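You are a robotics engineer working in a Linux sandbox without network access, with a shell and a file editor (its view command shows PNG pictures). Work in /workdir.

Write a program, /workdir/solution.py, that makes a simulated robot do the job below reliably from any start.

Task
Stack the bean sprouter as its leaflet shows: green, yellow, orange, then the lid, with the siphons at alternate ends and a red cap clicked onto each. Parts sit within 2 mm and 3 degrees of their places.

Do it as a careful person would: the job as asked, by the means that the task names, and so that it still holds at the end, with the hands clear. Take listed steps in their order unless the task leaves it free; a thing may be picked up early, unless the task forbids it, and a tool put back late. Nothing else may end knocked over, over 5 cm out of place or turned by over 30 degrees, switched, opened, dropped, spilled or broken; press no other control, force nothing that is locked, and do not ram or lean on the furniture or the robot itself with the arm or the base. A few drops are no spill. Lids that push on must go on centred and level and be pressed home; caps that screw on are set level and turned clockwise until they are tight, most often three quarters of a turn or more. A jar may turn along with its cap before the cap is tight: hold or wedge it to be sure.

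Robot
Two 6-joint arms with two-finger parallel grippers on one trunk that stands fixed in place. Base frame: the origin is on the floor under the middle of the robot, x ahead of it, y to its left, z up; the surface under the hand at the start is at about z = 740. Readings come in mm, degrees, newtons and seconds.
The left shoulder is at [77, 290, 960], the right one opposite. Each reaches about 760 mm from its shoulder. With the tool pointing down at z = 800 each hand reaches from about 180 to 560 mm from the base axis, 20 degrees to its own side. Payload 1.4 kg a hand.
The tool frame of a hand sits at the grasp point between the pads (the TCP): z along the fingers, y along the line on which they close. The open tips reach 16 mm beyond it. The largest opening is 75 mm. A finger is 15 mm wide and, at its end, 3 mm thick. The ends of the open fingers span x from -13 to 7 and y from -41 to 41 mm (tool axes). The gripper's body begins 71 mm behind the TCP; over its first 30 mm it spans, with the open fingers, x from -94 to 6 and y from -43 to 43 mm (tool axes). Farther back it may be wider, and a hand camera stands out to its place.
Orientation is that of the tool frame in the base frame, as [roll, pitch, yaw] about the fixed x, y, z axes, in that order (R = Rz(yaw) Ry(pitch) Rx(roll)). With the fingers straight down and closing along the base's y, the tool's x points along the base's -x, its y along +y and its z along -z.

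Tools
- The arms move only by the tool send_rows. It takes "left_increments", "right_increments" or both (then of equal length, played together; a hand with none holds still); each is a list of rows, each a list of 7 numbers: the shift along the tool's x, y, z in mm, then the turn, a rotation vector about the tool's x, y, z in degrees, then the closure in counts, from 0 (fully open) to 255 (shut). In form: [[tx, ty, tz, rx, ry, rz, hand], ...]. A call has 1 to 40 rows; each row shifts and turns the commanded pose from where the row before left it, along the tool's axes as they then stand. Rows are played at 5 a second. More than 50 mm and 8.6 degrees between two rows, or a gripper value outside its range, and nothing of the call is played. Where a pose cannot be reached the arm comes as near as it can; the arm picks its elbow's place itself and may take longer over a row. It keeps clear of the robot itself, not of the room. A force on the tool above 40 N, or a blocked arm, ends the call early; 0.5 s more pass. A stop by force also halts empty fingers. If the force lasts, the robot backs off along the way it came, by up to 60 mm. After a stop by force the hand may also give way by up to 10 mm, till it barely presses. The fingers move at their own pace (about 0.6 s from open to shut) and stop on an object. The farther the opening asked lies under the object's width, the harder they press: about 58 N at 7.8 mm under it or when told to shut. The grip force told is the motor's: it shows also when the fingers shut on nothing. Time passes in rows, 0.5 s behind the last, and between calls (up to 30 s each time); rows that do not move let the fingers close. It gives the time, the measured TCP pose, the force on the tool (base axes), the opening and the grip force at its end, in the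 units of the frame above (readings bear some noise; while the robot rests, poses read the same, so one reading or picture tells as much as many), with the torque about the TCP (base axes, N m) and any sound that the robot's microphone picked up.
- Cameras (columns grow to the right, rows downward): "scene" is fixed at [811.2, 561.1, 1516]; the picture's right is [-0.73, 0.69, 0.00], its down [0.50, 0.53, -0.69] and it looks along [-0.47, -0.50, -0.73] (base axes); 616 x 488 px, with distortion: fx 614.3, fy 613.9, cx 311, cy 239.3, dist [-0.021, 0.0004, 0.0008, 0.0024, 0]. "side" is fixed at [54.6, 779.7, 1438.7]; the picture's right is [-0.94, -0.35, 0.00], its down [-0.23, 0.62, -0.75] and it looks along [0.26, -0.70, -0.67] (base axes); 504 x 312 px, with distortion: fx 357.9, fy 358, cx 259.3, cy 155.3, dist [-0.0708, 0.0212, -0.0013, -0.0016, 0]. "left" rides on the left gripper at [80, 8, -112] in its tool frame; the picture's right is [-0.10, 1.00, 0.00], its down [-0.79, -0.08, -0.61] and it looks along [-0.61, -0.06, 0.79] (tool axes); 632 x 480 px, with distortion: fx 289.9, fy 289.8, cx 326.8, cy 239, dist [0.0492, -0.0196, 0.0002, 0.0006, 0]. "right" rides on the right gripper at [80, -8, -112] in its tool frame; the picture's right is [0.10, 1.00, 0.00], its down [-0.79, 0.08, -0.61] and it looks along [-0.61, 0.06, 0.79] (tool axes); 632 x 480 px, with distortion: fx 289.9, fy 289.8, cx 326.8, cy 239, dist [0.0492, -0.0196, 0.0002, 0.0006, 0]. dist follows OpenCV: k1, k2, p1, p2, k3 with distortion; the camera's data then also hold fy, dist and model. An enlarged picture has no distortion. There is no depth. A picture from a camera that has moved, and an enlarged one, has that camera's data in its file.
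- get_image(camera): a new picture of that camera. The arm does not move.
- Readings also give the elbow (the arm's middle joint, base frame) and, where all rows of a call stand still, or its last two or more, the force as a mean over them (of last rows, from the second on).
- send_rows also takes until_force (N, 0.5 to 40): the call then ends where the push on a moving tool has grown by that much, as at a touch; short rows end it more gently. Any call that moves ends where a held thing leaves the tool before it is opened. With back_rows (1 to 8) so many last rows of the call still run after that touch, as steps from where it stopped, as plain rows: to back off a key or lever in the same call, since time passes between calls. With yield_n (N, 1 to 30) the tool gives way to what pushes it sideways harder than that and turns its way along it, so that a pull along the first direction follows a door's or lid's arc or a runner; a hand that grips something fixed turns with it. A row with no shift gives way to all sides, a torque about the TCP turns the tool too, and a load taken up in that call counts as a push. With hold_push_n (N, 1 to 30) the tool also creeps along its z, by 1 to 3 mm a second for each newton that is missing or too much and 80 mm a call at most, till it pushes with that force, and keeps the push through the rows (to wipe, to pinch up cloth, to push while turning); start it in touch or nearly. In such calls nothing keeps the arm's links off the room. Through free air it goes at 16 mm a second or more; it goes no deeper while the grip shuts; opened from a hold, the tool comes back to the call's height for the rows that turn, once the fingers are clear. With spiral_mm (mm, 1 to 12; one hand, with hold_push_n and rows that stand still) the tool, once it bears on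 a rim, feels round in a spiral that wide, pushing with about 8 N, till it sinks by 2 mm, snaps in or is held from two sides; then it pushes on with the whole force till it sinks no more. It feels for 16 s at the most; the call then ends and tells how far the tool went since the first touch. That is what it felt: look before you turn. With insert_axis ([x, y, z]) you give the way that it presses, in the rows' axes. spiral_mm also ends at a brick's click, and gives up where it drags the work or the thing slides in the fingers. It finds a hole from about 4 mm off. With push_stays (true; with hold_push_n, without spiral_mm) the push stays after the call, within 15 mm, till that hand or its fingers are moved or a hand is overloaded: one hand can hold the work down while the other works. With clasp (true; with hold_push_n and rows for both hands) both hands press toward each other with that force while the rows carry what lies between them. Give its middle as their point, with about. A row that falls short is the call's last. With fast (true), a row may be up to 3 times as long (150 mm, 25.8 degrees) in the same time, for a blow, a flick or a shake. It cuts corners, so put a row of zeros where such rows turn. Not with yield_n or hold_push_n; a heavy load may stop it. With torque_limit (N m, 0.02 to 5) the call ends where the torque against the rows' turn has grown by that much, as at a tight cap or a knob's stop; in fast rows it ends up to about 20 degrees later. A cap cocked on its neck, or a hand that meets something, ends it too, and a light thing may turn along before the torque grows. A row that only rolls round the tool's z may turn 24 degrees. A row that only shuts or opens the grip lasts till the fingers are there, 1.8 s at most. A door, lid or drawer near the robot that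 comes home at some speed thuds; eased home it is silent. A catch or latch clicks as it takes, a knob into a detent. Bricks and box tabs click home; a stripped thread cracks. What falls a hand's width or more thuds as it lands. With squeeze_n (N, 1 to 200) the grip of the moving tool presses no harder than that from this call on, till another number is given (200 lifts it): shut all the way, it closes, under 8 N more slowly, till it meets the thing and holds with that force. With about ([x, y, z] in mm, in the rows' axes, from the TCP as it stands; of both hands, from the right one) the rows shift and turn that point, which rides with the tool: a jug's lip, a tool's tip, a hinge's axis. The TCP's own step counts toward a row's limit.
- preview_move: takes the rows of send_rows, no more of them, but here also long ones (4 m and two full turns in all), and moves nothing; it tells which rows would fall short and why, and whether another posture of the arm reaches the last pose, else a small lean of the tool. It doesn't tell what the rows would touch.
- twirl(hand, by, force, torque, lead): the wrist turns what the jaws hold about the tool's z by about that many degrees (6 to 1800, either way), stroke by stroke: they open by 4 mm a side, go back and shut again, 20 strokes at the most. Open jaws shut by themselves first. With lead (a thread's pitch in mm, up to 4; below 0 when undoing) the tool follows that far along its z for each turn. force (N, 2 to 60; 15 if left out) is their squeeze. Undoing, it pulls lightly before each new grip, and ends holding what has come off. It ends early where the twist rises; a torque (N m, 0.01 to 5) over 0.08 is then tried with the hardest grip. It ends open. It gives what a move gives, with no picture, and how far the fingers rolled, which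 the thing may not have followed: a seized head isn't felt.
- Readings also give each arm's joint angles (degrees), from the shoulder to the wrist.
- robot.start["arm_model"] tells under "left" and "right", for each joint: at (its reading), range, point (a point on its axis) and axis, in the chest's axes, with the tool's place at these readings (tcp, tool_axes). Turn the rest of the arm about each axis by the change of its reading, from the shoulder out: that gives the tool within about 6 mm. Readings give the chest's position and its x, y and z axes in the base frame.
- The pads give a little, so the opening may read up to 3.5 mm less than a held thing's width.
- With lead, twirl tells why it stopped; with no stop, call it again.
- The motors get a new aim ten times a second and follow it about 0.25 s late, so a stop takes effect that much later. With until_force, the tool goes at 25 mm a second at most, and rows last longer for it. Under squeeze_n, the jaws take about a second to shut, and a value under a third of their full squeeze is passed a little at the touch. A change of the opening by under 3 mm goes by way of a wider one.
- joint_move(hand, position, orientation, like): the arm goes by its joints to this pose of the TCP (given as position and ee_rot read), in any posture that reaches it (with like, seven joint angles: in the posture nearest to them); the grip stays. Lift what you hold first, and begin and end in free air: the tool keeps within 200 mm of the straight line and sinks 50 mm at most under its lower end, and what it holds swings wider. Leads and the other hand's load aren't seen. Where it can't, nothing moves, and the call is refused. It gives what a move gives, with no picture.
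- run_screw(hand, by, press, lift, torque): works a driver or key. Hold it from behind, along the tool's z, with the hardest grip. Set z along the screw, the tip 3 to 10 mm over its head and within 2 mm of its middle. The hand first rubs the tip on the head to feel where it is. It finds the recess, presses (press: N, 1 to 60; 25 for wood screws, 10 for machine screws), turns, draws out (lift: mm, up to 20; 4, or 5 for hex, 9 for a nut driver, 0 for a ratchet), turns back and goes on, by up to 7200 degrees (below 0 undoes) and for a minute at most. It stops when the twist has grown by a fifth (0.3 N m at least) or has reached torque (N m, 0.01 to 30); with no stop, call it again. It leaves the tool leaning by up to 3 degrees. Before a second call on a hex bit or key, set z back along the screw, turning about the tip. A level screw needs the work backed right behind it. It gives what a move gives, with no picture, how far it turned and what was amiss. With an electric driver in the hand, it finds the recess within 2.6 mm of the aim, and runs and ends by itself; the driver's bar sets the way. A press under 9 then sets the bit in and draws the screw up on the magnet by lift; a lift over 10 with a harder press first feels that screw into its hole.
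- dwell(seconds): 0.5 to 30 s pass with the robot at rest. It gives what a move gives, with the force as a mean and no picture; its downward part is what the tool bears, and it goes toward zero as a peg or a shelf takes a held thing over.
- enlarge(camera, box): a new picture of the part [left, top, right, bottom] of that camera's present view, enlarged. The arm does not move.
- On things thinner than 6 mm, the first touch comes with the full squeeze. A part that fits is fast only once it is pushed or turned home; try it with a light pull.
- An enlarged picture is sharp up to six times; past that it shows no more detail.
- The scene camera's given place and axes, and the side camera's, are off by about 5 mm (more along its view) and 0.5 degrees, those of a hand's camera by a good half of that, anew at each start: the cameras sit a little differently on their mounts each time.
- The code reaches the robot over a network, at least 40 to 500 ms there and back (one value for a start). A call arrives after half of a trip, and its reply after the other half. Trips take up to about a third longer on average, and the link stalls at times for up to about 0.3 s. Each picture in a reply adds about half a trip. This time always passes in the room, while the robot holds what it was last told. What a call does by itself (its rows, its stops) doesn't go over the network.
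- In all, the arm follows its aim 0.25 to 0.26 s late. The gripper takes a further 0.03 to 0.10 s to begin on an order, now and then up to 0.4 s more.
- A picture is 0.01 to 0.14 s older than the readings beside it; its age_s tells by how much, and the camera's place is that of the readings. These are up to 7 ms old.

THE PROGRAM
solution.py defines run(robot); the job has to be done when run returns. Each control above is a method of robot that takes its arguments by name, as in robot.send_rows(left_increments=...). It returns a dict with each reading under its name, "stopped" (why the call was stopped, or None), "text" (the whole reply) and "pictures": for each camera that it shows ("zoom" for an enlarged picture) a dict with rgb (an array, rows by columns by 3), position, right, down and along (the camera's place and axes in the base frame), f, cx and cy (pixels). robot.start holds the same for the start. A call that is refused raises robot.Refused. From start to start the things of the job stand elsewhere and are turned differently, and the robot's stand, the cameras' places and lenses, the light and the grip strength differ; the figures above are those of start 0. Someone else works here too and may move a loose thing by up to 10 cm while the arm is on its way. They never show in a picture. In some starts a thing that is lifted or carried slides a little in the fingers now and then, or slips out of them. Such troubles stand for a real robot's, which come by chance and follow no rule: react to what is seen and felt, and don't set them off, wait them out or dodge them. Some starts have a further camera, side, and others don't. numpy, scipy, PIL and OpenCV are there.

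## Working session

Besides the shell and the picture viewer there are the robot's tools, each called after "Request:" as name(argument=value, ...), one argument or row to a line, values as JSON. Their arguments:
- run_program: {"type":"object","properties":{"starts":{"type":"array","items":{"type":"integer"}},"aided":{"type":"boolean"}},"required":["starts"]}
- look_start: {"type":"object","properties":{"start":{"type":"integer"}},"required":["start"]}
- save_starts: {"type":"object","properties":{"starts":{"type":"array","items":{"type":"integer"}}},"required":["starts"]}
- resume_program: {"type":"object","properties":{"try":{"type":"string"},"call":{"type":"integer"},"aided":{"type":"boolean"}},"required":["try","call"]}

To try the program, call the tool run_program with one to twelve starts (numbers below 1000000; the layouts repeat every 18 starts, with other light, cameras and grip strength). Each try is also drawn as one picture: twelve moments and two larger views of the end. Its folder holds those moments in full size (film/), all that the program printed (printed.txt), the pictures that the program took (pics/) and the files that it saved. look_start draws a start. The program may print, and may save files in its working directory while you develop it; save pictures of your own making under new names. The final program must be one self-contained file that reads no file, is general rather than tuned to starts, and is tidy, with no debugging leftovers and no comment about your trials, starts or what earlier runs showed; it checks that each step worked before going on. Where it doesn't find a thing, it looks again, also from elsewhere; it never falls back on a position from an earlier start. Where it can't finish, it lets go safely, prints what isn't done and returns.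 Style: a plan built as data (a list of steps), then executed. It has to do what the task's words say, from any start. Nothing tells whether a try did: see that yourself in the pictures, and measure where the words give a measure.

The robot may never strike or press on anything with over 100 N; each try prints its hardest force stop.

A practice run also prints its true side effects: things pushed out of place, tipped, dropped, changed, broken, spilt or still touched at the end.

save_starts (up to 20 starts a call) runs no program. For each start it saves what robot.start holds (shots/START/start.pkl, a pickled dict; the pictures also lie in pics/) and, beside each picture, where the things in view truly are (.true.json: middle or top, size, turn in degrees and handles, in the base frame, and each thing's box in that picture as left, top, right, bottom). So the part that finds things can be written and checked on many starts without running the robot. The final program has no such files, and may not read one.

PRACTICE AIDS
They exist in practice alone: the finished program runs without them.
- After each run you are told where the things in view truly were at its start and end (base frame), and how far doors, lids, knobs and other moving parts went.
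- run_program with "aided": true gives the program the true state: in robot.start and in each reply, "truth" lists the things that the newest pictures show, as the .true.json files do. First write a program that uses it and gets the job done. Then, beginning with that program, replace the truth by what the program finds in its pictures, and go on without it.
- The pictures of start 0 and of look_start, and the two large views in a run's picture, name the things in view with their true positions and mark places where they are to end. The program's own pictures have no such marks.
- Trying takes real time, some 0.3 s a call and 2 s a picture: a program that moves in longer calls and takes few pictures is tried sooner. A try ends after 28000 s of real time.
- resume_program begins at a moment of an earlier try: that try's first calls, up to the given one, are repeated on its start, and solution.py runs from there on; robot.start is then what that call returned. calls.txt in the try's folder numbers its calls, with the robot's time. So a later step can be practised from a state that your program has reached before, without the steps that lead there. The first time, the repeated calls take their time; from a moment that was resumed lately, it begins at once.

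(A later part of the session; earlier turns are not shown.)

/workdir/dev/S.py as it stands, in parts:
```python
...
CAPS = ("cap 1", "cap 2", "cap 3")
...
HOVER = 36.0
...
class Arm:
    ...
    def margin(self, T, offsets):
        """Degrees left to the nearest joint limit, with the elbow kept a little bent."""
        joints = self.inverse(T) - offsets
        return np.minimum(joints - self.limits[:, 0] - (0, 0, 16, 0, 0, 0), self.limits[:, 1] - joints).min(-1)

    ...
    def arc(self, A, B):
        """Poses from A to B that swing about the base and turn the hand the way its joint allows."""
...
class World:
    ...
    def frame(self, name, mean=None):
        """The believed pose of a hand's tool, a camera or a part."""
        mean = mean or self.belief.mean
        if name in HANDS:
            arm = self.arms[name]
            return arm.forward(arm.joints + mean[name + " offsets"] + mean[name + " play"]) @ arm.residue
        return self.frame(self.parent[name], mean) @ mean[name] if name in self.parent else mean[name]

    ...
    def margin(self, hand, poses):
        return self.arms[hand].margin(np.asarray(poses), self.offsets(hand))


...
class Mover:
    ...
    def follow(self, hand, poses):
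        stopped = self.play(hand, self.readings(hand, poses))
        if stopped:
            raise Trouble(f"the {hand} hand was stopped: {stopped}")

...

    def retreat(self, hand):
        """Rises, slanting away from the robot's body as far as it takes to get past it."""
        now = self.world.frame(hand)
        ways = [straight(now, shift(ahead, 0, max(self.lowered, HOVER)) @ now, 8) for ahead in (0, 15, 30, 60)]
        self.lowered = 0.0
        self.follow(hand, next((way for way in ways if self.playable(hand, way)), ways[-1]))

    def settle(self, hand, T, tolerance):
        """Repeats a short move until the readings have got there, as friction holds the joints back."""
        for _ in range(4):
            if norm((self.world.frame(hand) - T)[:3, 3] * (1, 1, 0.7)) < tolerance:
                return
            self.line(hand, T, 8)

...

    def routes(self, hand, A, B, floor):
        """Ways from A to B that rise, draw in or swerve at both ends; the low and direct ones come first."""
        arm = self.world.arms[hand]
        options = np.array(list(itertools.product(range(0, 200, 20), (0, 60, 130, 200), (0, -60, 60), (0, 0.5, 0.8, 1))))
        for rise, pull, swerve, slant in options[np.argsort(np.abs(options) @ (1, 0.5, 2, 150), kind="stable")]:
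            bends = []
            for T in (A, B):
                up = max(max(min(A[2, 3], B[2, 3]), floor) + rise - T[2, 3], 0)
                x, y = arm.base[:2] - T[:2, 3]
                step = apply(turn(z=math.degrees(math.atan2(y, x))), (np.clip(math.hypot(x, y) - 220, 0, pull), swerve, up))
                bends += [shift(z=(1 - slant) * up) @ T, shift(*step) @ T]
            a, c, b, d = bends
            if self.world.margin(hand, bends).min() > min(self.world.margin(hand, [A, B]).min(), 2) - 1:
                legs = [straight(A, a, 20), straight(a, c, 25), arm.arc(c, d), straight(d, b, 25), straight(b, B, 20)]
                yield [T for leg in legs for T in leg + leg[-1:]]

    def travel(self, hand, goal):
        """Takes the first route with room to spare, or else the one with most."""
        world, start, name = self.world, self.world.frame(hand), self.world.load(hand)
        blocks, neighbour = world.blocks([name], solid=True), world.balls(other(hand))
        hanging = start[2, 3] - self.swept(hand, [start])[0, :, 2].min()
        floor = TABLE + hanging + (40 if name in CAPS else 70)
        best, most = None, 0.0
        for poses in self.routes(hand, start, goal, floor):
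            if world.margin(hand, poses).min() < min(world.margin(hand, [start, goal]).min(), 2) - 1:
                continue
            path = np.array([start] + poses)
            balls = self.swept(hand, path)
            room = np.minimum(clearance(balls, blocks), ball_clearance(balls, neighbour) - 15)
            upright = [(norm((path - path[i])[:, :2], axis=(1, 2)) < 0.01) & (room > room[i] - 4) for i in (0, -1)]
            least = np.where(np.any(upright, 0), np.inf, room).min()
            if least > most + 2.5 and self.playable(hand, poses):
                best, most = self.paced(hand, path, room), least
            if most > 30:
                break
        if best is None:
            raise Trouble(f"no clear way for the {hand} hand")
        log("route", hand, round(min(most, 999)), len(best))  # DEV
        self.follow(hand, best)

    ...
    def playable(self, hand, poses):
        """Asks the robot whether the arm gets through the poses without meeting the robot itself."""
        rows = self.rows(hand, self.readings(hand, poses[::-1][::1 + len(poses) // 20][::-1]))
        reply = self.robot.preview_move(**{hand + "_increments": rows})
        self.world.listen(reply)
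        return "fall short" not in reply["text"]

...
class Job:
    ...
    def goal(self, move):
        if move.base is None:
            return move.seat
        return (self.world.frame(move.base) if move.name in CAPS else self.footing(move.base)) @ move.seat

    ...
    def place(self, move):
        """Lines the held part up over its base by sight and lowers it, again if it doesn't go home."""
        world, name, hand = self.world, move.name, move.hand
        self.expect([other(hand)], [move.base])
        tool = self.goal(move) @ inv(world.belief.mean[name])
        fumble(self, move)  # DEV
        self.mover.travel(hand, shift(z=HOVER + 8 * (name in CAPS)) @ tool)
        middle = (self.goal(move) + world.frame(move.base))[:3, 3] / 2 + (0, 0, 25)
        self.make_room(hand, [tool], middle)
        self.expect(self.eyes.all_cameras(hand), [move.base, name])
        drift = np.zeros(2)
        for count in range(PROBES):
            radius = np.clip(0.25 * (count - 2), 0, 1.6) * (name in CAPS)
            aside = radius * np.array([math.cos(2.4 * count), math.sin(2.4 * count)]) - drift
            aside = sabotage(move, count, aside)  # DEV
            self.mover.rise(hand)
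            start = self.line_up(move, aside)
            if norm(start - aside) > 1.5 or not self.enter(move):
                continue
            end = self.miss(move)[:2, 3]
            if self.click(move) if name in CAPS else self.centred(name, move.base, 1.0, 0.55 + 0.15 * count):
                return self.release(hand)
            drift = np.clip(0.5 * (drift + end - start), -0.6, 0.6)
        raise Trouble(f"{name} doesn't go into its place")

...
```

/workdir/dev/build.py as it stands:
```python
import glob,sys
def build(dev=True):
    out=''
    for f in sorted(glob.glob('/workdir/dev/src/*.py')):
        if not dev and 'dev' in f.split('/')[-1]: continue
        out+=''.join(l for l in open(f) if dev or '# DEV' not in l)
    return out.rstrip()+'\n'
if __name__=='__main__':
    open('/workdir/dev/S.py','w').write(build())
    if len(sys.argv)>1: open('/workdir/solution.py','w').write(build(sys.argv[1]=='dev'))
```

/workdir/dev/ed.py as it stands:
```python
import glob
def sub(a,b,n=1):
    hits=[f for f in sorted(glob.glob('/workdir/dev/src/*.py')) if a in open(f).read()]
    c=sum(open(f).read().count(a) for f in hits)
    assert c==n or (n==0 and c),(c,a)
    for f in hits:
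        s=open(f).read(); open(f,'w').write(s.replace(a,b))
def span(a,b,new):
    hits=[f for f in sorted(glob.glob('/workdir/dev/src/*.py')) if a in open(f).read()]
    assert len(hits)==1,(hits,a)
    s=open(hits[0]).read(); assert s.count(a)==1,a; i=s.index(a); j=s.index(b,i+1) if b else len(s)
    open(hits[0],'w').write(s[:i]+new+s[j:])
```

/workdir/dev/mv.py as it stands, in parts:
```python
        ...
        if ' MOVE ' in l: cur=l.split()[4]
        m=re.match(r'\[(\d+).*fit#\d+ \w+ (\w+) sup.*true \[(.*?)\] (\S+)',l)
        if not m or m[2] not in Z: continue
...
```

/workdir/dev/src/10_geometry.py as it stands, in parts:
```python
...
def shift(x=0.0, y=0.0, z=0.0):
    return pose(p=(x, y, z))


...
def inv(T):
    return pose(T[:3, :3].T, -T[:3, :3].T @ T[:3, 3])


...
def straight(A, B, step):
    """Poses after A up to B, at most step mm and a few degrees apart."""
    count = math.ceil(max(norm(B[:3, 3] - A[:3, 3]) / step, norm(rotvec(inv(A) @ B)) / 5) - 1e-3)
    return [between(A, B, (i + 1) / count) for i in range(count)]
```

```bash
cd /workdir/dev; python3 - <<'EOF'
from ed import *
sub('''        tool = self.goal(move) @ inv(world.belief.mean[name])
''','''        tool = self.goal(move) @ (move.grasp if name in CAPS else inv(world.belief.mean[name]))
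''')
span('    def retreat(self, hand):','    def settle(','''    def retreat(self, hand):
        """Rises, slanting as far as it takes to get past the robot's body and to stay within reach."""
        now = self.world.frame(hand)
        ways = [straight(now, shift(ahead, 0, share * max(self.lowered, HOVER)) @ now, 8)
                for ahead, share in ((0, 1), (15, 1), (-15, 1), (0, 0.5), (30, 1), (-30, 1), (60, 1))]
        self.lowered = 0.0
        self.follow(hand, next((way for way in ways if self.playable(hand, way)), []))

''')
sub('''            if world.margin(hand, poses).min() < min(world.margin(hand, [start, goal]).min(), 2) - 1:
                continue
''','''            if world.margin(hand, poses).min() < needed:
                continue
''')
sub('''        best, most = None, 0.0
        for poses in self.routes(hand, start, goal, floor):''','''        needed = min(world.margin(hand, start), np.clip(world.margin(hand, goal), 0, 2)) - 1
        best, most = None, 0.0
        for poses in self.routes(hand, start, goal, floor, needed):''')
sub('''    def routes(self, hand, A, B, floor):
        """Ways from A to B that rise, draw in or swerve at both ends; the low and direct ones come first."""''','''    def routes(self, hand, A, B, floor, margin):
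        """Ways from A to B that rise, draw in or swerve at both ends; the low and direct ones come first."""''')
sub('''            if self.world.margin(hand, bends).min() > min(self.world.margin(hand, [A, B]).min(), 2) - 1:
                legs = [straight(A, a, 20), straight(a, c, 25), arm.arc(c, d), straight(d, b, 25), straight(b, B, 20)]
                yield [T for leg in legs for T in leg + leg[-1:]]
''','''            if self.world.margin(hand, bends + [B]).min() > margin:
                legs = [straight(A, a, 20), straight(a, c, 25), arm.arc(c, d), straight(d, b, 25), straight(b, B, 20)]
                yield [T for leg in legs for T in leg + leg[-1:]]
''')
sub('> 260:','> 420:')
EOF
python3 build.py dev; python3 push.py 31 2>&1 | head -20; cat push.py | head -30
```

```text
cap 15 [0.36 0.79 1.23 1.53]
  n 1 15 [0.36 1.23 1.64]
   031_2000 cap 30 1.6 [-0.6 0.0 8.1]
   031_2004 cap 50 1.4 [0.7 -0.1 7.7]
   031_2009 cap 20 1.0 [0.2 -0.0 8.2]
   031_3006 cap 0 0.9 [-0.2 -0.7 9.3]
   031_3015 cap 0 0.7 [-0.5 0.3 7.9]
   031_3006 cap 10 0.5 [-0.0 0.2 7.0]
   031_2001 cap 0 0.4 [0.1 -0.7 7.3]
   031_2000 cap 0 0.4 [0.5 0.3 7.7]
   031_3006 cap 0 0.4 [-0.3 -0.5 7.9]
box 15 [0.28 0.42 0.78 1.2 ]
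  n 1 11 [0.3  0.86 1.44]
  n 2 4 [0.28 0.55 0.67]
   031_3006 orange 10 1.4 [0.6 -0.2 1.9]
   031_2009 lid 20 0.9 [0.3 0.5 1.3]
   031_3006 lid 20 0.7 [0.7 -0.5 3.3] [-0.3 -0.4 2.9]
   031_2004 orange 20 0.5 [0.1 0.5 1.5]
   031_2000 yellow 40 0.3 [0.1 -0.8 1.3]
   031_2001 lid 20 0.3 [0.8 -0.3 3.0]
import re,sys,glob,numpy as np
from numpy.linalg import norm
num=lambda s:np.array([float(x) for x in s.split()])
R=[]
for r in sys.argv[1:]:
  for d in sorted(glob.glob(f'/workdir/runs/{int(r):03d}_*')):
    prev={};E=[];mv=None;lean=0
    for l in open(d+'/log.txt'):
        if ' MOVE ' in l: mv=l.split('MOVE ')[1].split()[0]; lean=re.search(r'lean (\d+)',l)[1]
        m=re.search(r'\] enter \[([^]]*)\]',l)
        if m: E.append(num(m[1])[:3])
        if '] stack ' in l:
            cur={n:num(a) for n,a in re.findall(r'(green|yellow|orange|lid) \[([^]]*)\]',l)}
            if prev and E:
                top=list(prev)[-1]
                if mv!=top: R.append((d.split('/')[-1].replace('start',''),mv,lean,norm(cur[top]-prev[top]),np.array(E)))
            prev=cur;E=[]
for kind in ('cap','box'):
    S=[r for r in R if (r[1]=='cap')==(kind=='cap')]
    print(kind,len(S),np.percentile([r[3] for r in S],[50,75,90,97]).round(2))
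    for n in (1,2,3):
        T=[r[3] for r in S if min(len(r[4]),3)==n]
        if T: print('  n',n,len(T),np.percentile(T,[50,90,100]).round(2))
    for r in sorted(S,key=lambda r:-r[3])[:9]: print('  ',r[0],r[1],r[2],round(r[3],1),' '.join(str(e.tolist()).replace(',','') for e in r[4])[:130])
```

```bash
cd /workdir/dev; python3 - <<'EOF'
from ed import *
sub('np.clip(world.margin(hand, goal), 0, 2)','np.clip(world.margin(hand, goal), -4, 2)')
EOF
python3 build.py dev; W=260 ./lg 31_2000 | grep -E "MOVE|sits green|PRINT|FUMBLE" | sed -E 's/ q \[.*//; s/err \[[^]]*\]//g' | head -30; cat tt
```

```text
19 MOVE green left cost 1.5 base dish grasp [2.9 -53.5 36.6] lean 10
84 sits green [0.9 0.2 0.3] [0.5 0.7] true [550 112 800] 176 tilt 0  true [550 111 763] 176 tilt 0 
88 sits green [0.7 0 0.1] [0.4 0.5] true [550 112 800] 176 tilt 0  true [550 111 763] 176 tilt 0 
91 MOVE cap 2 left cost 2.9 base green grasp [0.4 1.4 23] lean 0
116 FUMBLE 22 40
116 PRINT cap onto green: cap 2 has left the fingers
123 MOVE cap 2 left cost 2.7 base green grasp [1.1 1.1 23] lean 0
196 sits green [0.4 0.1 0.2] [0 0.3] true [550 112 800] 176 tilt 0  true [550 111 763] 176 tilt 0 
200 sits green [0.3 0 0.1] [-0.1 0.3] true [550 112 800] 176 tilt 0  true [550 111 763] 176 tilt 0 
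206 MOVE yellow right cost 4.8 base green grasp [-73.5 -6.3 34.2] lean 40
255 MOVE cap 3 left cost 4.8 base yellow grasp [-4.6 2.6 21.2] lean 30
282 FUMBLE 18 31
282 PRINT cap onto yellow: cap 3 has left the fingers
289 MOVE cap 3 left cost 5.7 base yellow grasp [-5.1 1.4 21.2] lean 30
363 MOVE yellow left cost 1.7 base green grasp [-73.5 -0.1 37.1] lean 10
410 MOVE orange left cost 3.1 base yellow grasp [5.3 53.5 35.2] lean 30
471 MOVE cap 1 left cost 3.1 base orange grasp [-4 -1.1 22] lean 20
492 FUMBLE 9 34
492 PRINT cap onto orange: cap 1 has left the fingers
499 MOVE cap 1 left cost 3.2 base orange grasp [-4.1 0 22] lean 20
558 MOVE lid right cost 5.6 base None grasp [-1.5 0 32] lean 0
586 MOVE lid left cost 2.9 base orange grasp [-5.3 0 30.2] lean 30
646 PRINT The sprouter is stacked.
#!/bin/bash
# tt RUN from to base part : rows with true poses
W=200 ./lg $1 $2 $3 'xxx' | sed -E 's/ true \[([^]]*)\] (-?[0-9]+) tilt/ T\1 \2 t/' | awk -v A=$4 -v B=$5 '/fit#/{ if ($4==A) y=$0; if ($4==B) o=$0; next} /loosened/{next} / miss | enter /{sub(/.* T/,"",y); sub(/ err.*/,"",y); sub(/.* T/,"",o); sub(/ err.*/,"",o); sub(/ relerr.*/,""); print $0, " |",y,"|",o; next} {sub(/ gap.*/,""); print}' | cut -c1-150
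```

```bash
cd /workdir/dev; ./tt 31_2000 289 363 yellow cap | grep -v "route\|watch"; W=170 ./lg 31_2000 305 345 xx | grep -E "cap|siphon" | sed -E 's/ d \[.*true/ T/' | head -50
```

```text
289 MOVE cap 3 left cost 5.7 base yellow grasp [-5.1 1.4 21.2] lean 30 q [23 55 56 39 94 7] [21 56 55 39 91 1] to [600.3 94.7 826.1] off [0.6 0.4 -0.6
291 rows right 8 [411.3 -28.7 960.1] F [-1.4 -1.2 -0.3]
293 rows left 8 [577.3 98 880.2] F [0.9 0 0.7]
295 rows left 3 [579.7 97 869.7] F [1.2 -0.3 1.1]
297 rows left 6 [580.2 97 843.8] F [0.7 0.1 2]
298 grasp miss [0.3 -0.2 -1 0 -0.3 0.3]  | 550 111 836 -4 t 0 | 580 96 836 -54 t 0
299 rows left 1 [582.1 97.6 842.8] F [1.3 -0.4 1.1]
301 rows left 9 [581.8 97.8 891.8] F [-0.7 1.4 -1.6]
306 rows left 17 [588.4 103.1 887.5] F [2.6 -0.9 0.3]
308 rows right 12 [411.6 -23.2 1080.9] F [-2.9 -2.3 -1.6]
317 rows left 7 [594.7 100.2 861.2] F [0.3 -0.3 1.1]
318 rows left 9 [594.1 99.9 860] F [-4.5 0.3 0.3]
326 miss [-0.9 -0.8 18.6 -0.1 0.3 0]  | 550 105 836 -8 t 0 | 591 99 855 -70 t 0
327 rows left 9 [594.5 102 856.5] F [1.2 0 0.6]
328 rows left 10 [595.4 99.3 859.6] F [1.2 -1.2 0.6]
329 rows left 10 [593.9 100.6 860.2] F [-0.6 0 0.3]
330 rows left 9 [594.1 100.2 858.6] F [-4.1 1.5 0.4]
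338 miss [-1 -0.5 17.2 0.2 0 0]  | 550 105 836 -8 t 0 | 591 99 854 -69 t 1
339 rows left 10 [596.5 100.6 860.3] F [1 0 0.7]
340 rows left 9 [594.8 100.3 859] F [1.9 -1.5 -0.4]
348 miss [-0.3 -0.6 17.5 -0.2 0.2 0]  | 550 105 836 -8 t 0 | 591 99 854 -69 t 1
349 rows left 4 [594.5 100.8 849.6] F [2.9 -0.8 0.7]
349 enter [-0.6 0 8.1 -0.2 0.1 0]  | 550 105 836 -8 t 0 | 591 99 854 -69 t 1
350 rows left 5 [594.8 100.4 840.9] F [2.6 -2 6.6]
351 rows left 1 [594.6 100.1 841.3] F [1 -0.1 0.7]
352 rows left 6 [594.7 100.8 878.5] F [2.2 -1.1 -1.1]
356 sits yellow [0.9 0 0.1] [-0.8 -0.5] T550 105 836 -8 t 0 err [8.7 -12.9 -0.3] true [551 106 800] 172 tilt 0 err [8.4 -13.4 -0.3]
360 sits yellow [1 0 0] [-0.9 -0.6] T550 105 836 -8 t 0 err [8.7 -12.9 -0.2] true [551 106 800] 172 tilt 0 err [8.6 -13.2 -0.2]
360 stack green [-0.6 -0.6] t[-1 0] e[0.4 -0.6] yellow [-1.2 -1.4] t[-2 -1] e[0.8 -0.4]
363 MOVE yellow left cost 1.7 base green grasp [-73.5 -0.1 37.1] lean 10 q [16 46 73 60 80 97] [16 46 72 60 80 97] to [560.9 92.6 814] off [0.8 0.2 -0
316 fit#538 left cap sup 0.65 seen 0.60 sur 0.4 sc 8.3 T [585 102 882] -70 tilt 0 err [10.7 -13.2 -0.6]
316 fit#539 left siphon sup 1.00 seen 0.57 sur 0.7 sc 9 d [-0.3 0.2 0.6 0 0 0] 
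316 fit#541 right cap sup 0.97 seen 0.36 sur 2.2 sc 4.3 T [585 102 882] -70 tilt 0 err [8.6 -12.1 0.4]
316 fit#542 right siphon sup 0.59 seen 1.00 sur 0.8 sc 4.3 d [-0.4 -0.6 0.6 0 0.1 0] 
316 fit#544 scene siphon sup 0.77 seen 1.00 sur 1.3 sc 3.6 d [0 -0.6 -0.1 -0.2 -0.1 0] 
316 fit#545 left cap sup 0.65 seen 0.57 sur 0.3 sc 8.4 T [585 102 882] -70 tilt 0 err [7.9 -13.7 0.7]
326 fit#547 left cap sup 0.98 seen 0.59 sur 1.1 sc 8.3 T [591 99 855] -70 tilt 0 err [9.3 -14.9 0]
326 fit#548 left siphon sup 0.93 seen 0.70 sur 2.4 sc 10.2 d [0.7 0 1 -0.1 -0.2 -0.2] 
326 fit#550 right cap sup 0.97 seen 0.30 sur 2.6 sc 4.1 T [591 99 855] -70 tilt 0 err [7.9 -14.4 1.2]
326 fit#551 right siphon sup 0.69 seen 0.65 sur 2.7 sc 4.3 d [-1 -1.3 2.3 0 -0.2 0] 
326 fit#553 scene siphon sup 0.90 seen 0.41 sur 1.8 sc 3.6 d [0 -0.4 0 -0.1 -0.1 -0.1] 
338 fit#557 left cap sup 0.98 seen 0.59 sur 1 sc 8.3 T [591 99 854] -69 tilt 1 err [8.9 -15 -0.6]
338 fit#558 left siphon sup 0.92 seen 0.66 sur 1.9 sc 10.2 d [0.1 0 0.8 0 -0.1 -0.2] 
338 fit#560 right cap sup 0.97 seen 0.31 sur 1.6 sc 4.1 T [591 99 854] -69 tilt 1 err [7.8 -14.3 0.1]
338 fit#561 right siphon sup 0.54 seen 0.61 sur 2.3 sc 4.3 d [-1.1 -1.4 2.3 0 -0.1 0] 
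338 fit#563 scene siphon sup 0.95 seen 0.37 sur 1.1 sc 3.6 d [0.1 0.4 1 0 -0.1 0] 
```

```bash
cd /workdir/dev; W=200 ./lg 31_2000 296 326 xx | grep -E "yellow|rows|route|watch" | sed -E 's/ sup.*true/ T/' | awk '!s[$1 $3 $4]++' | head -30
```

```text
297 rows left 6 [580.2 97 843.8] F [0.7 0.1 2] gap 37.9 
299 rows left 1 [582.1 97.6 842.8] F [1.3 -0.4 1.1] gap 15.1 
301 rows left 9 [581.8 97.8 891.8] F [-0.7 1.4 -1.6] gap 15.1 
303 fit#533 right yellow T [550 105 836] -8 tilt 0 err [9 -8.6 -0.2]
303 loosened right offsets right yellow
303 loosened yellow right yellow
305 route left 30 17
306 rows left 17 [588.4 103.1 887.5] F [2.6 -0.9 0.3] gap 15.1 
306 watch right 271 dist 434 elev 0.65 frame 0.0
307 route right 66 12
308 rows right 12 [411.6 -23.2 1080.9] F [-2.9 -2.3 -1.6] gap 15.5 
316 fit#537 left yellow T [550 105 836] -8 tilt 0 err [10.9 -11.3 -0.9]
316 fit#540 right yellow T [550 105 836] -8 tilt 0 err [10 -12.4 -2.3]
316 fit#543 scene yellow T [550 105 836] -8 tilt 0 err [9 -11.8 0.9]
317 rows left 7 [594.7 100.2 861.2] F [0.3 -0.3 1.1] gap 15.1 
318 rows left 9 [594.1 99.9 860] F [-4.5 0.3 0.3] gap 15.1 
326 fit#546 left yellow T [550 105 836] -8 tilt 0 err [8.8 -12.7 -0.8]
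326 fit#549 right yellow T [550 105 836] -8 tilt 0 err [8.6 -13.5 0]
326 fit#552 scene yellow T [550 105 836] -8 tilt 0 err [9 -11.9 1.3]
```

Request:
run_program(
  starts=[45,46,47,48,49,50,51,52,53,54,55,56],
  aided=true,
)

```text
start 45: the program ran to its end; ended at 608 s after 578 calls; force stops 0; side effects: none; picture: runs/033_start45/film.png
truly, at the start (base frame, mm): sprouter drip dish middle [410.0, 157.0, 763.0], turned -43.0 degrees; green seed tray middle [325.0, 363.0, 762.0], turned 102.0 degrees; yellow seed tray middle [448.0, -45.0, 762.0], turned -95.0 degrees; orange seed tray middle [495.0, 403.0, 762.0], turned 89.0 degrees; sprouter lid middle [300.0, -81.0, 756.0], turned 96.0 degrees; siphon cap middle [209.0, 350.0, 750.0], turned 172.0 degrees; siphon cap middle [281.0, 218.0, 750.0], turned 142.0 degrees; siphon cap middle [240.0, 151.0, 750.0], turned 91.0 degrees; cone disc middle [264.0, -275.0, 771.0], turned -90.0 degrees; cone disc middle [354.0, -275.0, 771.0], turned -90.0 degrees; red sealing ring middle [454.0, -270.0, 761.0], turned -90.0 degrees; cone disc middle [264.0, -370.0, 771.0], turned -90.0 degrees; cone disc middle [354.0, -370.0, 771.0], turned -90.0 degrees; sprouter leaflet middle [687.0, 169.0, 873.0], turned -91.0 degrees; drying board middle [364.0, -370.0, 760.0], turned -90.0 degrees; drum hood middle [454.0, -370.0, 777.0], turned -90.0 degrees
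truly, at the end (base frame, mm): sprouter drip dish middle [410.0, 157.0, 763.0], turned -43.0 degrees; green seed tray middle [410.0, 157.0, 800.0], turned 137.0 degrees; yellow seed tray middle [410.0, 157.0, 836.0], turned -44.0 degrees; orange seed tray middle [410.0, 157.0, 872.0], turned 136.0 degrees; sprouter lid middle [410.0, 157.0, 902.0], turned 137.0 degrees; siphon cap middle [379.0, 186.0, 873.0], turned 115.0 degrees; siphon cap middle [379.0, 186.0, 801.0], turned 68.0 degrees; siphon cap middle [440.0, 128.0, 837.0], turned -118.0 degrees; sprouter leaflet middle [687.0, 169.0, 873.0], turned -91.0 degrees; cone disc middle [354.0, -275.0, 771.0], turned -90.0 degrees; red sealing ring middle [454.0, -270.0, 761.0], turned -90.0 degrees; cone disc middle [264.0, -275.0, 771.0], turned -90.0 degrees; drum hood middle [454.0, -370.0, 777.0], turned -90.0 degrees; cone disc middle [354.0, -370.0, 771.0], turned -90.0 degrees
cap onto orange: cap 3 not seen where expected
cap onto orange: cap 3 has left the fingers
lid onto orange: lid has left the fingers
lid onto orange: lid has left the fingers
The sprouter is stacked.

start 46: the program ran to its end; ended at 447 s after 465 calls; force stops 0; side effects: none; picture: runs/033_start46/film.png
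truly, at the start (base frame, mm): sprouter drip dish middle [427.0, 63.0, 763.0], turned 180.0 degrees; green seed tray middle [334.0, 263.0, 762.0], turned 79.0 degrees; yellow seed tray middle [525.0, -178.0, 762.0], turned -71.0 degrees; orange seed tray middle [529.0, 297.0, 762.0], turned -156.0 degrees; sprouter lid middle [327.0, -147.0, 756.0], turned -66.0 degrees; siphon cap middle [452.0, 156.0, 750.0], turned -48.0 degrees; siphon cap middle [313.0, 33.0, 750.0], turned -14.0 degrees; siphon cap middle [256.0, -1.0, 750.0], turned 45.0 degrees; cone disc middle [314.0, -375.0, 771.0], turned -90.0 degrees; cone disc middle [404.0, -375.0, 771.0], turned -90.0 degrees; red sealing ring middle [504.0, -370.0, 761.0], turned -90.0 degrees; cone disc middle [314.0, -470.0, 771.0], turned -90.0 degrees; cone disc middle [404.0, -470.0, 771.0], turned -90.0 degrees; drying board middle [414.0, -470.0, 760.0], turned -90.0 degrees; drum hood middle [504.0, -470.0, 777.0], turned -90.0 degrees
truly, at the end (base frame, mm): sprouter drip dish middle [427.0, 63.0, 763.0], turned 180.0 degrees; green seed tray middle [427.0, 64.0, 800.0], turned 180.0 degrees; yellow seed tray middle [427.0, 64.0, 836.0], turned 0.0 degrees; orange seed tray middle [427.0, 64.0, 872.0], turned 180.0 degrees; sprouter lid middle [427.0, 64.0, 902.0], turned -1.0 degrees; siphon cap middle [385.0, 64.0, 801.0], turned -78.0 degrees; siphon cap middle [469.0, 63.0, 837.0], turned -29.0 degrees; siphon cap middle [385.0, 64.0, 873.0], turned 165.0 degrees; sprouter leaflet middle [761.0, 73.0, 873.0], turned -83.0 degrees; cone disc middle [404.0, -375.0, 771.0], turned -90.0 degrees; red sealing ring middle [504.0, -370.0, 761.0], turned -90.0 degrees
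The sprouter is stacked.

start 47: the program crashed; ended at 503 s after 618 calls; force stops 0; side effects: sp cap1 is still touched; picture: runs/033_start47/film.png
truly, at the start (base frame, mm): sprouter drip dish middle [549.0, 212.0, 763.0], turned 63.0 degrees; green seed tray middle [419.0, 474.0, 762.0], turned 15.0 degrees; yellow seed tray middle [614.0, -81.0, 762.0], turned -161.0 degrees; orange seed tray middle [661.0, 430.0, 762.0], turned -179.0 degrees; sprouter lid middle [423.0, -85.0, 756.0], turned -118.0 degrees; siphon cap middle [395.0, 243.0, 750.0], turned 94.0 degrees; siphon cap middle [469.0, 70.0, 750.0], turned -60.0 degrees; siphon cap middle [430.0, 164.0, 750.0], turned -159.0 degrees; cone disc middle [414.0, -275.0, 771.0], turned -90.0 degrees; cone disc middle [504.0, -275.0, 771.0], turned -90.0 degrees; cone disc middle [414.0, -370.0, 771.0], turned -90.0 degrees; cone disc middle [504.0, -370.0, 771.0], turned -90.0 degrees
truly, at the end (base frame, mm): sprouter drip dish middle [549.0, 212.0, 763.0], turned 63.0 degrees; green seed tray middle [549.0, 213.0, 800.0], turned -117.0 degrees; yellow seed tray middle [549.0, 214.0, 836.0], turned -117.0 degrees; orange seed tray middle [661.0, 430.0, 762.0], turned -179.0 degrees; sprouter lid middle [423.0, -85.0, 756.0], turned -118.0 degrees; siphon cap middle [395.0, 243.0, 750.0], turned 94.0 degrees; siphon cap middle [571.0, 254.0, 836.0], turned -44.0 degrees; siphon cap middle [530.0, 175.0, 801.0], turned 55.0 degrees; sprouter leaflet middle [826.0, 117.0, 873.0], turned -92.0 degrees; cone disc middle [414.0, -275.0, 771.0], turned -90.0 degrees; cone disc middle [504.0, -275.0, 771.0], turned -90.0 degrees; red sealing ring middle [604.0, -270.0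, 761.0], turned -90.0 degrees; cone disc middle [504.0, -370.0, 771.0], turned -90.0 degrees
Traceback (most recent call last):
  File "solution.py", line 1975, in run
    job.perform(remaining[0])
    ~~~~~~~~~~~^^^^^^^^^^^^^^
  File "solution.py", line 1918, in perform
    self.assemble(step)
    ~~~~~~~~~~~~~^^^^^^
  File "solution.py", line 1939, in assemble
    self.attempt(step, names)
    ~~~~~~~~~~~~^^^^^^^^^^^^^
  File "solution.py", line 1899, in attempt
    self.execute(move)
    ~~~~~~~~~~~~^^^^^^
  File "solution.py", line 1914, in execute
    self.place(move)
    ~~~~~~~~~~^^^^^^
  File "solution.py", line 1777, in place
    return self.release(hand)
           ~~~~~~~~~~~~^^^^^^
  File "solution.py", line 1835, in release
    self.mover.grip(hand, world.arms[hand].width + LOOSE)
    ~~~~~~~~~~~~~~~^^^^^^^^^^^^^^^^^^^^^^^^^^^^^^^^^^^^^^
  File "solution.py", line 1331, in grip
    self.play(hand, [arm.reading])
    ~~~~~~~~~^^^^^^^^^^^^^^^^^^^^^
  File "solution.py", line 1261, in play
    reply = self.robot.send_rows(**{hand + "_increments": rows[first:first + 40]}, **options)
  File "solution.py", line 2017, in call
    raise RuntimeError("dev abort")
RuntimeError: dev abort

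start 48: the program ran to its end; ended at 508 s after 491 calls; force stops 0; side effects: none; picture: runs/033_start48/film.png
truly, at the start (base frame, mm): sprouter drip dish middle [515.0, 235.0, 763.0], turned -93.0 degrees; green seed tray middle [323.0, 369.0, 762.0], turned 48.0 degrees; yellow seed tray middle [535.0, -12.0, 762.0], turned 83.0 degrees; orange seed tray middle [515.0, 413.0, 762.0], turned 98.0 degrees; sprouter lid middle [350.0, -135.0, 756.0], turned 117.0 degrees; siphon cap middle [417.0, 247.0, 750.0], turned -96.0 degrees; siphon cap middle [529.0, 128.0, 750.0], turned -67.0 degrees; siphon cap middle [286.0, 122.0, 750.0], turned 157.0 degrees; cone disc middle [314.0, -325.0, 771.0], turned -90.0 degrees; cone disc middle [404.0, -325.0, 771.0], turned -90.0 degrees; red sealing ring middle [504.0, -320.0, 761.0], turned -90.0 degrees; cone disc middle [314.0, -420.0, 771.0], turned -90.0 degrees; cone disc middle [404.0, -420.0, 771.0], turned -90.0 degrees; drying board middle [414.0, -420.0, 760.0], turned -90.0 degrees
truly, at the end (base frame, mm): sprouter drip dish middle [515.0, 235.0, 763.0], turned -93.0 degrees; green seed tray middle [514.0, 235.0, 800.0], turned -93.0 degrees; yellow seed tray middle [515.0, 235.0, 836.0], turned 87.0 degrees; orange seed tray middle [514.0, 235.0, 872.0], turned -93.0 degrees; sprouter lid middle [514.0, 235.0, 902.0], turned 87.0 degrees; siphon cap middle [517.0, 277.0, 837.0], turned -69.0 degrees; siphon cap middle [512.0, 193.0, 801.0], turned 110.0 degrees; siphon cap middle [512.0, 193.0, 873.0], turned -26.0 degrees; sprouter leaflet middle [748.0, 178.0, 873.0], turned -83.0 degrees
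lid onto orange: lid has left the fingers
The sprouter is stacked.

start 49: the program ran to its end; ended at 592 s after 547 calls; force stops 0; side effects: none; picture: runs/033_start49/film.png
truly, at the start (base frame, mm): sprouter drip dish middle [424.0, 198.0, 763.0], turned 3.0 degrees; green seed tray middle [313.0, 397.0, 762.0], turned -68.0 degrees; yellow seed tray middle [563.0, 27.0, 762.0], turned -92.0 degrees; orange seed tray middle [533.0, 368.0, 762.0], turned 11.0 degrees; sprouter lid middle [366.0, -115.0, 756.0], turned -174.0 degrees; siphon cap middle [373.0, 94.0, 750.0], turned -35.0 degrees; siphon cap middle [273.0, 196.0, 750.0], turned -123.0 degrees; siphon cap middle [430.0, 46.0, 750.0], turned 149.0 degrees; cone disc middle [314.0, -370.0, 771.0], turned -90.0 degrees; cone disc middle [314.0, -465.0, 771.0], turned -90.0 degrees; white parting disc middle [404.0, -465.0, 781.0], turned -90.0 degrees; cone disc middle [404.0, -370.0, 771.0], turned -90.0 degrees; cone disc middle [314.0, -275.0, 771.0], turned -90.0 degrees; drying board middle [414.0, -370.0, 760.0], turned -90.0 degrees; cone disc middle [404.0, -275.0, 771.0], turned -90.0 degrees; drum hood middle [504.0, -370.0, 777.0], turned -90.0 degrees
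truly, at the end (base frame, mm): sprouter drip dish middle [424.0, 198.0, 763.0], turned 3.0 degrees; green seed tray middle [424.0, 198.0, 800.0], turned 3.0 degrees; yellow seed tray middle [424.0, 198.0, 836.0], turned -177.0 degrees; orange seed tray middle [425.0, 198.0, 872.0], turned 3.0 degrees; sprouter lid middle [424.0, 198.0, 902.0], turned -177.0 degrees; siphon cap middle [465.0, 201.0, 801.0], turned -105.0 degrees; siphon cap middle [382.0, 196.0, 837.0], turned 37.0 degrees; siphon cap middle [466.0, 201.0, 873.0], turned -1.0 degrees; sprouter leaflet middle [744.0, 203.0, 873.0], turned -88.0 degrees; cone disc middle [314.0, -275.0, 771.0], turned -90.0 degrees; cone disc middle [404.0, -275.0, 771.0], turned -90.0 degrees
cap onto yellow: cap 2 has left the fingers
The sprouter is stacked.

start 50: the program ran to its end; ended at 133 s after 122 calls; force stops 0; side effects: none; picture: runs/033_start50/film.png
truly, at the start (base frame, mm): sprouter drip dish middle [443.0, 119.0, 763.0], turned -87.0 degrees; green seed tray middle [303.0, 317.0, 762.0], turned -90.0 degrees; yellow seed tray middle [528.0, -79.0, 762.0], turned -116.0 degrees; orange seed tray middle [491.0, 330.0, 762.0], turned -86.0 degrees; sprouter lid middle [356.0, -91.0, 756.0], turned -85.0 degrees; siphon cap middle [311.0, 134.0, 750.0], turned -7.0 degrees; siphon cap middle [292.0, 57.0, 750.0], turned -94.0 degrees; siphon cap middle [256.0, -20.0, 750.0], turned -49.0 degrees; cone disc middle [314.0, -325.0, 771.0], turned -90.0 degrees; cone disc middle [404.0, -325.0, 771.0], turned -90.0 degrees; red sealing ring middle [504.0, -320.0, 761.0], turned -90.0 degrees; cone disc middle [314.0, -420.0, 771.0], turned -90.0 degrees; cone disc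 middle [404.0, -420.0, 771.0], turned -90.0 degrees; drying board middle [414.0, -420.0, 760.0], turned -90.0 degrees; drum hood middle [504.0, -420.0, 777.0], turned -90.0 degrees
truly, at the end (base frame, mm): sprouter drip dish middle [443.0, 119.0, 763.0], turned -87.0 degrees; green seed tray middle [303.0, 317.0, 762.0], turned -90.0 degrees; yellow seed tray middle [528.0, -79.0, 762.0], turned -116.0 degrees; orange seed tray middle [491.0, 330.0, 762.0], turned -86.0 degrees; sprouter lid middle [356.0, -91.0, 756.0], turned -85.0 degrees; siphon cap middle [311.0, 134.0, 750.0], turned -7.0 degrees; siphon cap middle [292.0, 57.0, 750.0], turned -94.0 degrees; siphon cap middle [256.0, -20.0, 750.0], turned -49.0 degrees; cone disc middle [314.0, -325.0, 771.0], turned -90.0 degrees; cone disc middle [404.0, -325.0, 771.0], turned -90.0 degrees; cone disc middle [314.0, -420.0, 771.0], turned -90.0 degrees; cone disc middle [404.0, -420.0, 771.0], turned -90.0 degrees; red sealing ring middle [504.0, -320.0, 761.0], turned -90.0 degrees; drying board middle [414.0, -420.0, 760.0], turned -90.0 degrees; drum hood middle [504.0, -420.0, 777.0], turned -90.0 degrees; cone disc middle [314.0, -515.0, 771.0], turned -90.0 degrees
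Giving up: can't find dish
Not done: green onto dish
Not done: cap onto green
Not done: yellow onto green
Not done: cap onto yellow
Not done: orange onto yellow
Not done: cap onto orange
Not done: lid onto orange

start 51: the program ran to its end; ended at 674 s after 533 calls; force stops 0; side effects: none; picture: runs/033_start51/film.png
truly, at the start (base frame, mm): sprouter drip dish middle [452.0, 57.0, 763.0], turned 1.0 degrees; green seed tray middle [307.0, 257.0, 762.0], turned -97.0 degrees; yellow seed tray middle [512.0, -161.0, 762.0], turned -120.0 degrees; orange seed tray middle [472.0, 301.0, 762.0], turned 108.0 degrees; sprouter lid middle [314.0, -252.0, 756.0], turned 81.0 degrees; siphon cap middle [307.0, 27.0, 750.0], turned -160.0 degrees; siphon cap middle [289.0, 87.0, 750.0], turned -161.0 degrees; siphon cap middle [333.0, -43.0, 750.0], turned -3.0 degrees; cone disc middle [264.0, -425.0, 771.0], turned -90.0 degrees; cone disc middle [354.0, -425.0, 771.0], turned -90.0 degrees; red sealing ring middle [454.0, -420.0, 761.0], turned -90.0 degrees; cone disc middle [264.0, -520.0, 771.0], turned -90.0 degrees; cone disc middle [354.0, -520.0, 771.0], turned -90.0 degrees; drying board middle [364.0, -520.0, 760.0], turned -90.0 degrees; drum hood middle [454.0, -520.0, 777.0], turned -90.0 degrees
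truly, at the end (base frame, mm): sprouter drip dish middle [452.0, 57.0, 763.0], turned 1.0 degrees; green seed tray middle [452.0, 57.0, 800.0], turned 1.0 degrees; yellow seed tray middle [453.0, 57.0, 836.0], turned -179.0 degrees; orange seed tray middle [453.0, 57.0, 872.0], turned 1.0 degrees; sprouter lid middle [452.0, 57.0, 902.0], turned 2.0 degrees; siphon cap middle [411.0, 56.0, 837.0], turned -23.0 degrees; siphon cap middle [495.0, 58.0, 873.0], turned -114.0 degrees; siphon cap middle [494.0, 58.0, 801.0], turned -47.0 degrees; sprouter leaflet middle [716.0, 71.0, 873.0], turned -91.0 degrees
The sprouter is stacked.

start 52: the program ran to its end; ended at 454 s after 498 calls; force stops 0; side effects: none; picture: runs/033_start52/film.png
truly, at the start (base frame, mm): sprouter drip dish middle [385.0, 158.0, 763.0], turned -2.0 degrees; green seed tray middle [251.0, 314.0, 762.0], turned -87.0 degrees; yellow seed tray middle [459.0, -17.0, 762.0], turned 99.0 degrees; orange seed tray middle [507.0, 369.0, 762.0], turned 91.0 degrees; sprouter lid middle [258.0, -40.0, 756.0], turned -86.0 degrees; siphon cap middle [276.0, 99.0, 750.0], turned -22.0 degrees; siphon cap middle [207.0, 120.0, 750.0], turned -8.0 degrees; siphon cap middle [282.0, 180.0, 750.0], turned -170.0 degrees; cone disc middle [264.0, -325.0, 771.0], turned -90.0 degrees; cone disc middle [354.0, -325.0, 771.0], turned -90.0 degrees; sprouter leaflet middle [659.0, 38.0, 873.0], turned -93.0 degrees; red sealing ring middle [454.0, -320.0, 761.0], turned -90.0 degrees; cone disc middle [264.0, -420.0, 771.0], turned -90.0 degrees; cone disc middle [354.0, -420.0, 771.0], turned -90.0 degrees; drying board middle [364.0, -420.0, 760.0], turned -90.0 degrees
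truly, at the end (base frame, mm): sprouter drip dish middle [385.0, 158.0, 763.0], turned -2.0 degrees; green seed tray middle [385.0, 159.0, 800.0], turned -2.0 degrees; yellow seed tray middle [385.0, 159.0, 836.0], turned 178.0 degrees; orange seed tray middle [385.0, 159.0, 872.0], turned -2.0 degrees; sprouter lid middle [385.0, 159.0, 902.0], turned -2.0 degrees; siphon cap middle [427.0, 157.0, 801.0], turned -23.0 degrees; siphon cap middle [427.0, 158.0, 873.0], turned -53.0 degrees; siphon cap middle [343.0, 160.0, 837.0], turned -80.0 degrees; sprouter leaflet middle [659.0, 38.0, 873.0], turned -93.0 degrees; cone disc middle [354.0, -325.0, 771.0], turned -90.0 degrees; cone disc middle [264.0, -325.0, 771.0], turned -90.0 degrees
The sprouter is stacked.

start 53: the program ran to its end; ended at 750 s after 626 calls; force stops 0; side effects: none; picture: runs/033_start53/film.png
truly, at the start (base frame, mm): sprouter drip dish middle [384.0, -4.0, 763.0], turned -63.0 degrees; green seed tray middle [289.0, 234.0, 762.0], turned 14.0 degrees; yellow seed tray middle [479.0, -204.0, 762.0], turned -90.0 degrees; orange seed tray middle [465.0, 296.0, 762.0], turned -101.0 degrees; sprouter lid middle [319.0, -210.0, 756.0], turned 116.0 degrees; siphon cap middle [253.0, 107.0, 750.0], turned -93.0 degrees; siphon cap middle [195.0, 48.0, 750.0], turned 104.0 degrees; siphon cap middle [205.0, -5.0, 750.0], turned 34.0 degrees; cone disc middle [354.0, -425.0, 771.0], turned -90.0 degrees; cone disc middle [264.0, -425.0, 771.0], turned -90.0 degrees; red sealing ring middle [454.0, -420.0, 761.0], turned -90.0 degrees; cone disc middle [354.0, -520.0, 771.0], turned -90.0 degrees; cone disc middle [264.0, -520.0, 771.0], turned -90.0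 degrees; drying board middle [364.0, -520.0, 760.0], turned -90.0 degrees; drum hood middle [454.0, -520.0, 777.0], turned -90.0 degrees; white parting disc middle [354.0, -615.0, 781.0], turned -90.0 degrees
truly, at the end (base frame, mm): sprouter drip dish middle [384.0, -4.0, 763.0], turned -63.0 degrees; green seed tray middle [384.0, -4.0, 800.0], turned -63.0 degrees; yellow seed tray middle [384.0, -4.0, 836.0], turned 117.0 degrees; orange seed tray middle [385.0, -3.0, 872.0], turned -63.0 degrees; sprouter lid middle [385.0, -4.0, 902.0], turned 117.0 degrees; sprouter leaflet middle [678.0, 9.0, 873.0], turned -91.0 degrees; cone disc middle [354.0, -425.0, 771.0], turned -90.0 degrees; red sealing ring middle [454.0, -420.0, 761.0], turned -90.0 degrees; cone disc middle [264.0, -425.0, 771.0], turned -90.0 degrees; drum hood middle [454.0, -520.0, 777.0], turned -90.0 degrees; cone disc middle [354.0, -520.0, 771.0], turned -90.0 degrees
The sprouter is stacked.

start 54: the program ran to its end; ended at 562 s after 473 calls; force stops 0; side effects: none; picture: runs/033_start54/film.png
truly, at the start (base frame, mm): sprouter drip dish middle [411.0, 45.0, 763.0], turned 89.0 degrees; green seed tray middle [313.0, 353.0, 762.0], turned 70.0 degrees; yellow seed tray middle [489.0, -167.0, 762.0], turned 111.0 degrees; orange seed tray middle [542.0, 310.0, 762.0], turned -121.0 degrees; sprouter lid middle [301.0, -153.0, 756.0], turned 134.0 degrees; siphon cap middle [316.0, 200.0, 750.0], turned -49.0 degrees; siphon cap middle [267.0, 156.0, 750.0], turned 11.0 degrees; siphon cap middle [253.0, 107.0, 750.0], turned 77.0 degrees; cone disc middle [354.0, -375.0, 771.0], turned -90.0 degrees; cone disc middle [264.0, -375.0, 771.0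], turned -90.0 degrees; red sealing ring middle [454.0, -370.0, 761.0], turned -90.0 degrees; cone disc middle [354.0, -470.0, 771.0], turned -90.0 degrees; cone disc middle [264.0, -470.0, 771.0], turned -90.0 degrees; drying board middle [364.0, -470.0, 760.0], turned -90.0 degrees; drum hood middle [454.0, -470.0, 777.0], turned -90.0 degrees; sprouter leaflet middle [689.0, -31.0, 873.0], turned -91.0 degrees
truly, at the end (base frame, mm): sprouter drip dish middle [411.0, 45.0, 763.0], turned 89.0 degrees; green seed tray middle [412.0, 46.0, 800.0], turned -91.0 degrees; yellow seed tray middle [412.0, 45.0, 836.0], turned 89.0 degrees; orange seed tray middle [411.0, 46.0, 872.0], turned -91.0 degrees; sprouter lid middle [412.0, 46.0, 902.0], turned 89.0 degrees; siphon cap middle [411.0, 4.0, 801.0], turned 9.0 degrees; siphon cap middle [412.0, 87.0, 837.0], turned -150.0 degrees; siphon cap middle [410.0, 4.0, 873.0], turned -103.0 degrees; sprouter leaflet middle [689.0, -31.0, 873.0], turned -91.0 degrees; cone disc middle [354.0, -375.0, 771.0], turned -90.0 degrees; cone disc middle [264.0, -375.0, 771.0], turned -90.0 degrees; red sealing ring middle [454.0, -370.0, 761.0], turned -90.0 degrees
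The sprouter is stacked.

start 55: the program ran to its end; ended at 503 s after 517 calls; force stops 0; side effects: none; picture: runs/033_start55/film.png
truly, at the start (base frame, mm): sprouter drip dish middle [476.0, -39.0, 763.0], turned -167.0 degrees; green seed tray middle [293.0, 165.0, 762.0], turned -97.0 degrees; yellow seed tray middle [440.0, -337.0, 762.0], turned 178.0 degrees; orange seed tray middle [485.0, 204.0, 762.0], turned 108.0 degrees; sprouter lid middle [307.0, -167.0, 756.0], turned -95.0 degrees; siphon cap middle [235.0, 60.0, 750.0], turned -2.0 degrees; siphon cap middle [248.0, -13.0, 750.0], turned 37.0 degrees; siphon cap middle [323.0, 7.0, 750.0], turned -93.0 degrees; cone disc middle [354.0, -475.0, 771.0], turned -90.0 degrees; cone disc middle [264.0, -475.0, 771.0], turned -90.0 degrees; red sealing ring middle [454.0, -470.0, 761.0], turned -90.0 degrees; cone disc middle [354.0, -570.0, 771.0], turned -90.0 degrees; cone disc middle [264.0, -570.0, 771.0], turned -90.0 degrees; drying board middle [364.0, -570.0, 760.0], turned -90.0 degrees; drum hood middle [454.0, -570.0, 777.0], turned -90.0 degrees
truly, at the end (base frame, mm): sprouter drip dish middle [476.0, -39.0, 763.0], turned -167.0 degrees; green seed tray middle [476.0, -38.0, 800.0], turned 13.0 degrees; yellow seed tray middle [477.0, -39.0, 836.0], turned -167.0 degrees; orange seed tray middle [478.0, -38.0, 872.0], turned 13.0 degrees; sprouter lid middle [477.0, -38.0, 902.0], turned -167.0 degrees; siphon cap middle [518.0, -28.0, 873.0], turned -65.0 degrees; siphon cap middle [436.0, -48.0, 837.0], turned -56.0 degrees; siphon cap middle [517.0, -29.0, 801.0], turned -140.0 degrees; sprouter leaflet middle [695.0, -36.0, 873.0], turned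 -96.0 degrees; red sealing ring middle [454.0, -470.0, 761.0], turned -90.0 degrees; cone disc middle [354.0, -475.0, 771.0], turned -90.0 degrees
The sprouter is stacked.

start 56: the program ran to its end; ended at 511 s after 543 calls; force stops 0; side effects: none; picture: runs/033_start56/film.png
truly, at the start (base frame, mm): sprouter drip dish middle [550.0, 112.0, 763.0], turned 176.0 degrees; green seed tray middle [401.0, 333.0, 762.0], turned 97.0 degrees; yellow seed tray middle [622.0, -164.0, 762.0], turned -5.0 degrees; orange seed tray middle [565.0, 273.0, 762.0], turned 82.0 degrees; sprouter lid middle [446.0, -177.0, 756.0], turned -91.0 degrees; siphon cap middle [434.0, 48.0, 750.0], turned 173.0 degrees; siphon cap middle [351.0, 177.0, 750.0], turned 21.0 degrees; siphon cap middle [462.0, -5.0, 750.0], turned -63.0 degrees; cone disc middle [364.0, -375.0, 771.0], turned -90.0 degrees; cone disc middle [454.0, -375.0, 771.0], turned -90.0 degrees; cone disc middle [364.0, -470.0, 771.0], turned -90.0 degrees; red sealing ring middle [554.0, -370.0, 761.0], turned -90.0 degrees; cone disc middle [454.0, -470.0, 771.0], turned -90.0 degrees; drying board middle [464.0, -470.0, 760.0], turned -90.0 degrees
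truly, at the end (base frame, mm): sprouter drip dish middle [550.0, 112.0, 763.0], turned 176.0 degrees; green seed tray middle [551.0, 112.0, 800.0], turned 176.0 degrees; yellow seed tray middle [550.0, 112.0, 836.0], turned -4.0 degrees; orange seed tray middle [550.0, 112.0, 872.0], turned 176.0 degrees; sprouter lid middle [550.0, 112.0, 902.0], turned 176.0 degrees; siphon cap middle [509.0, 115.0, 801.0], turned 18.0 degrees; siphon cap middle [509.0, 115.0, 873.0], turned 60.0 degrees; siphon cap middle [592.0, 109.0, 837.0], turned -53.0 degrees; sprouter leaflet middle [805.0, 164.0, 873.0], turned -78.0 degrees; cone disc middle [454.0, -375.0, 771.0], turned -90.0 degrees
The sprouter is stacked.
```

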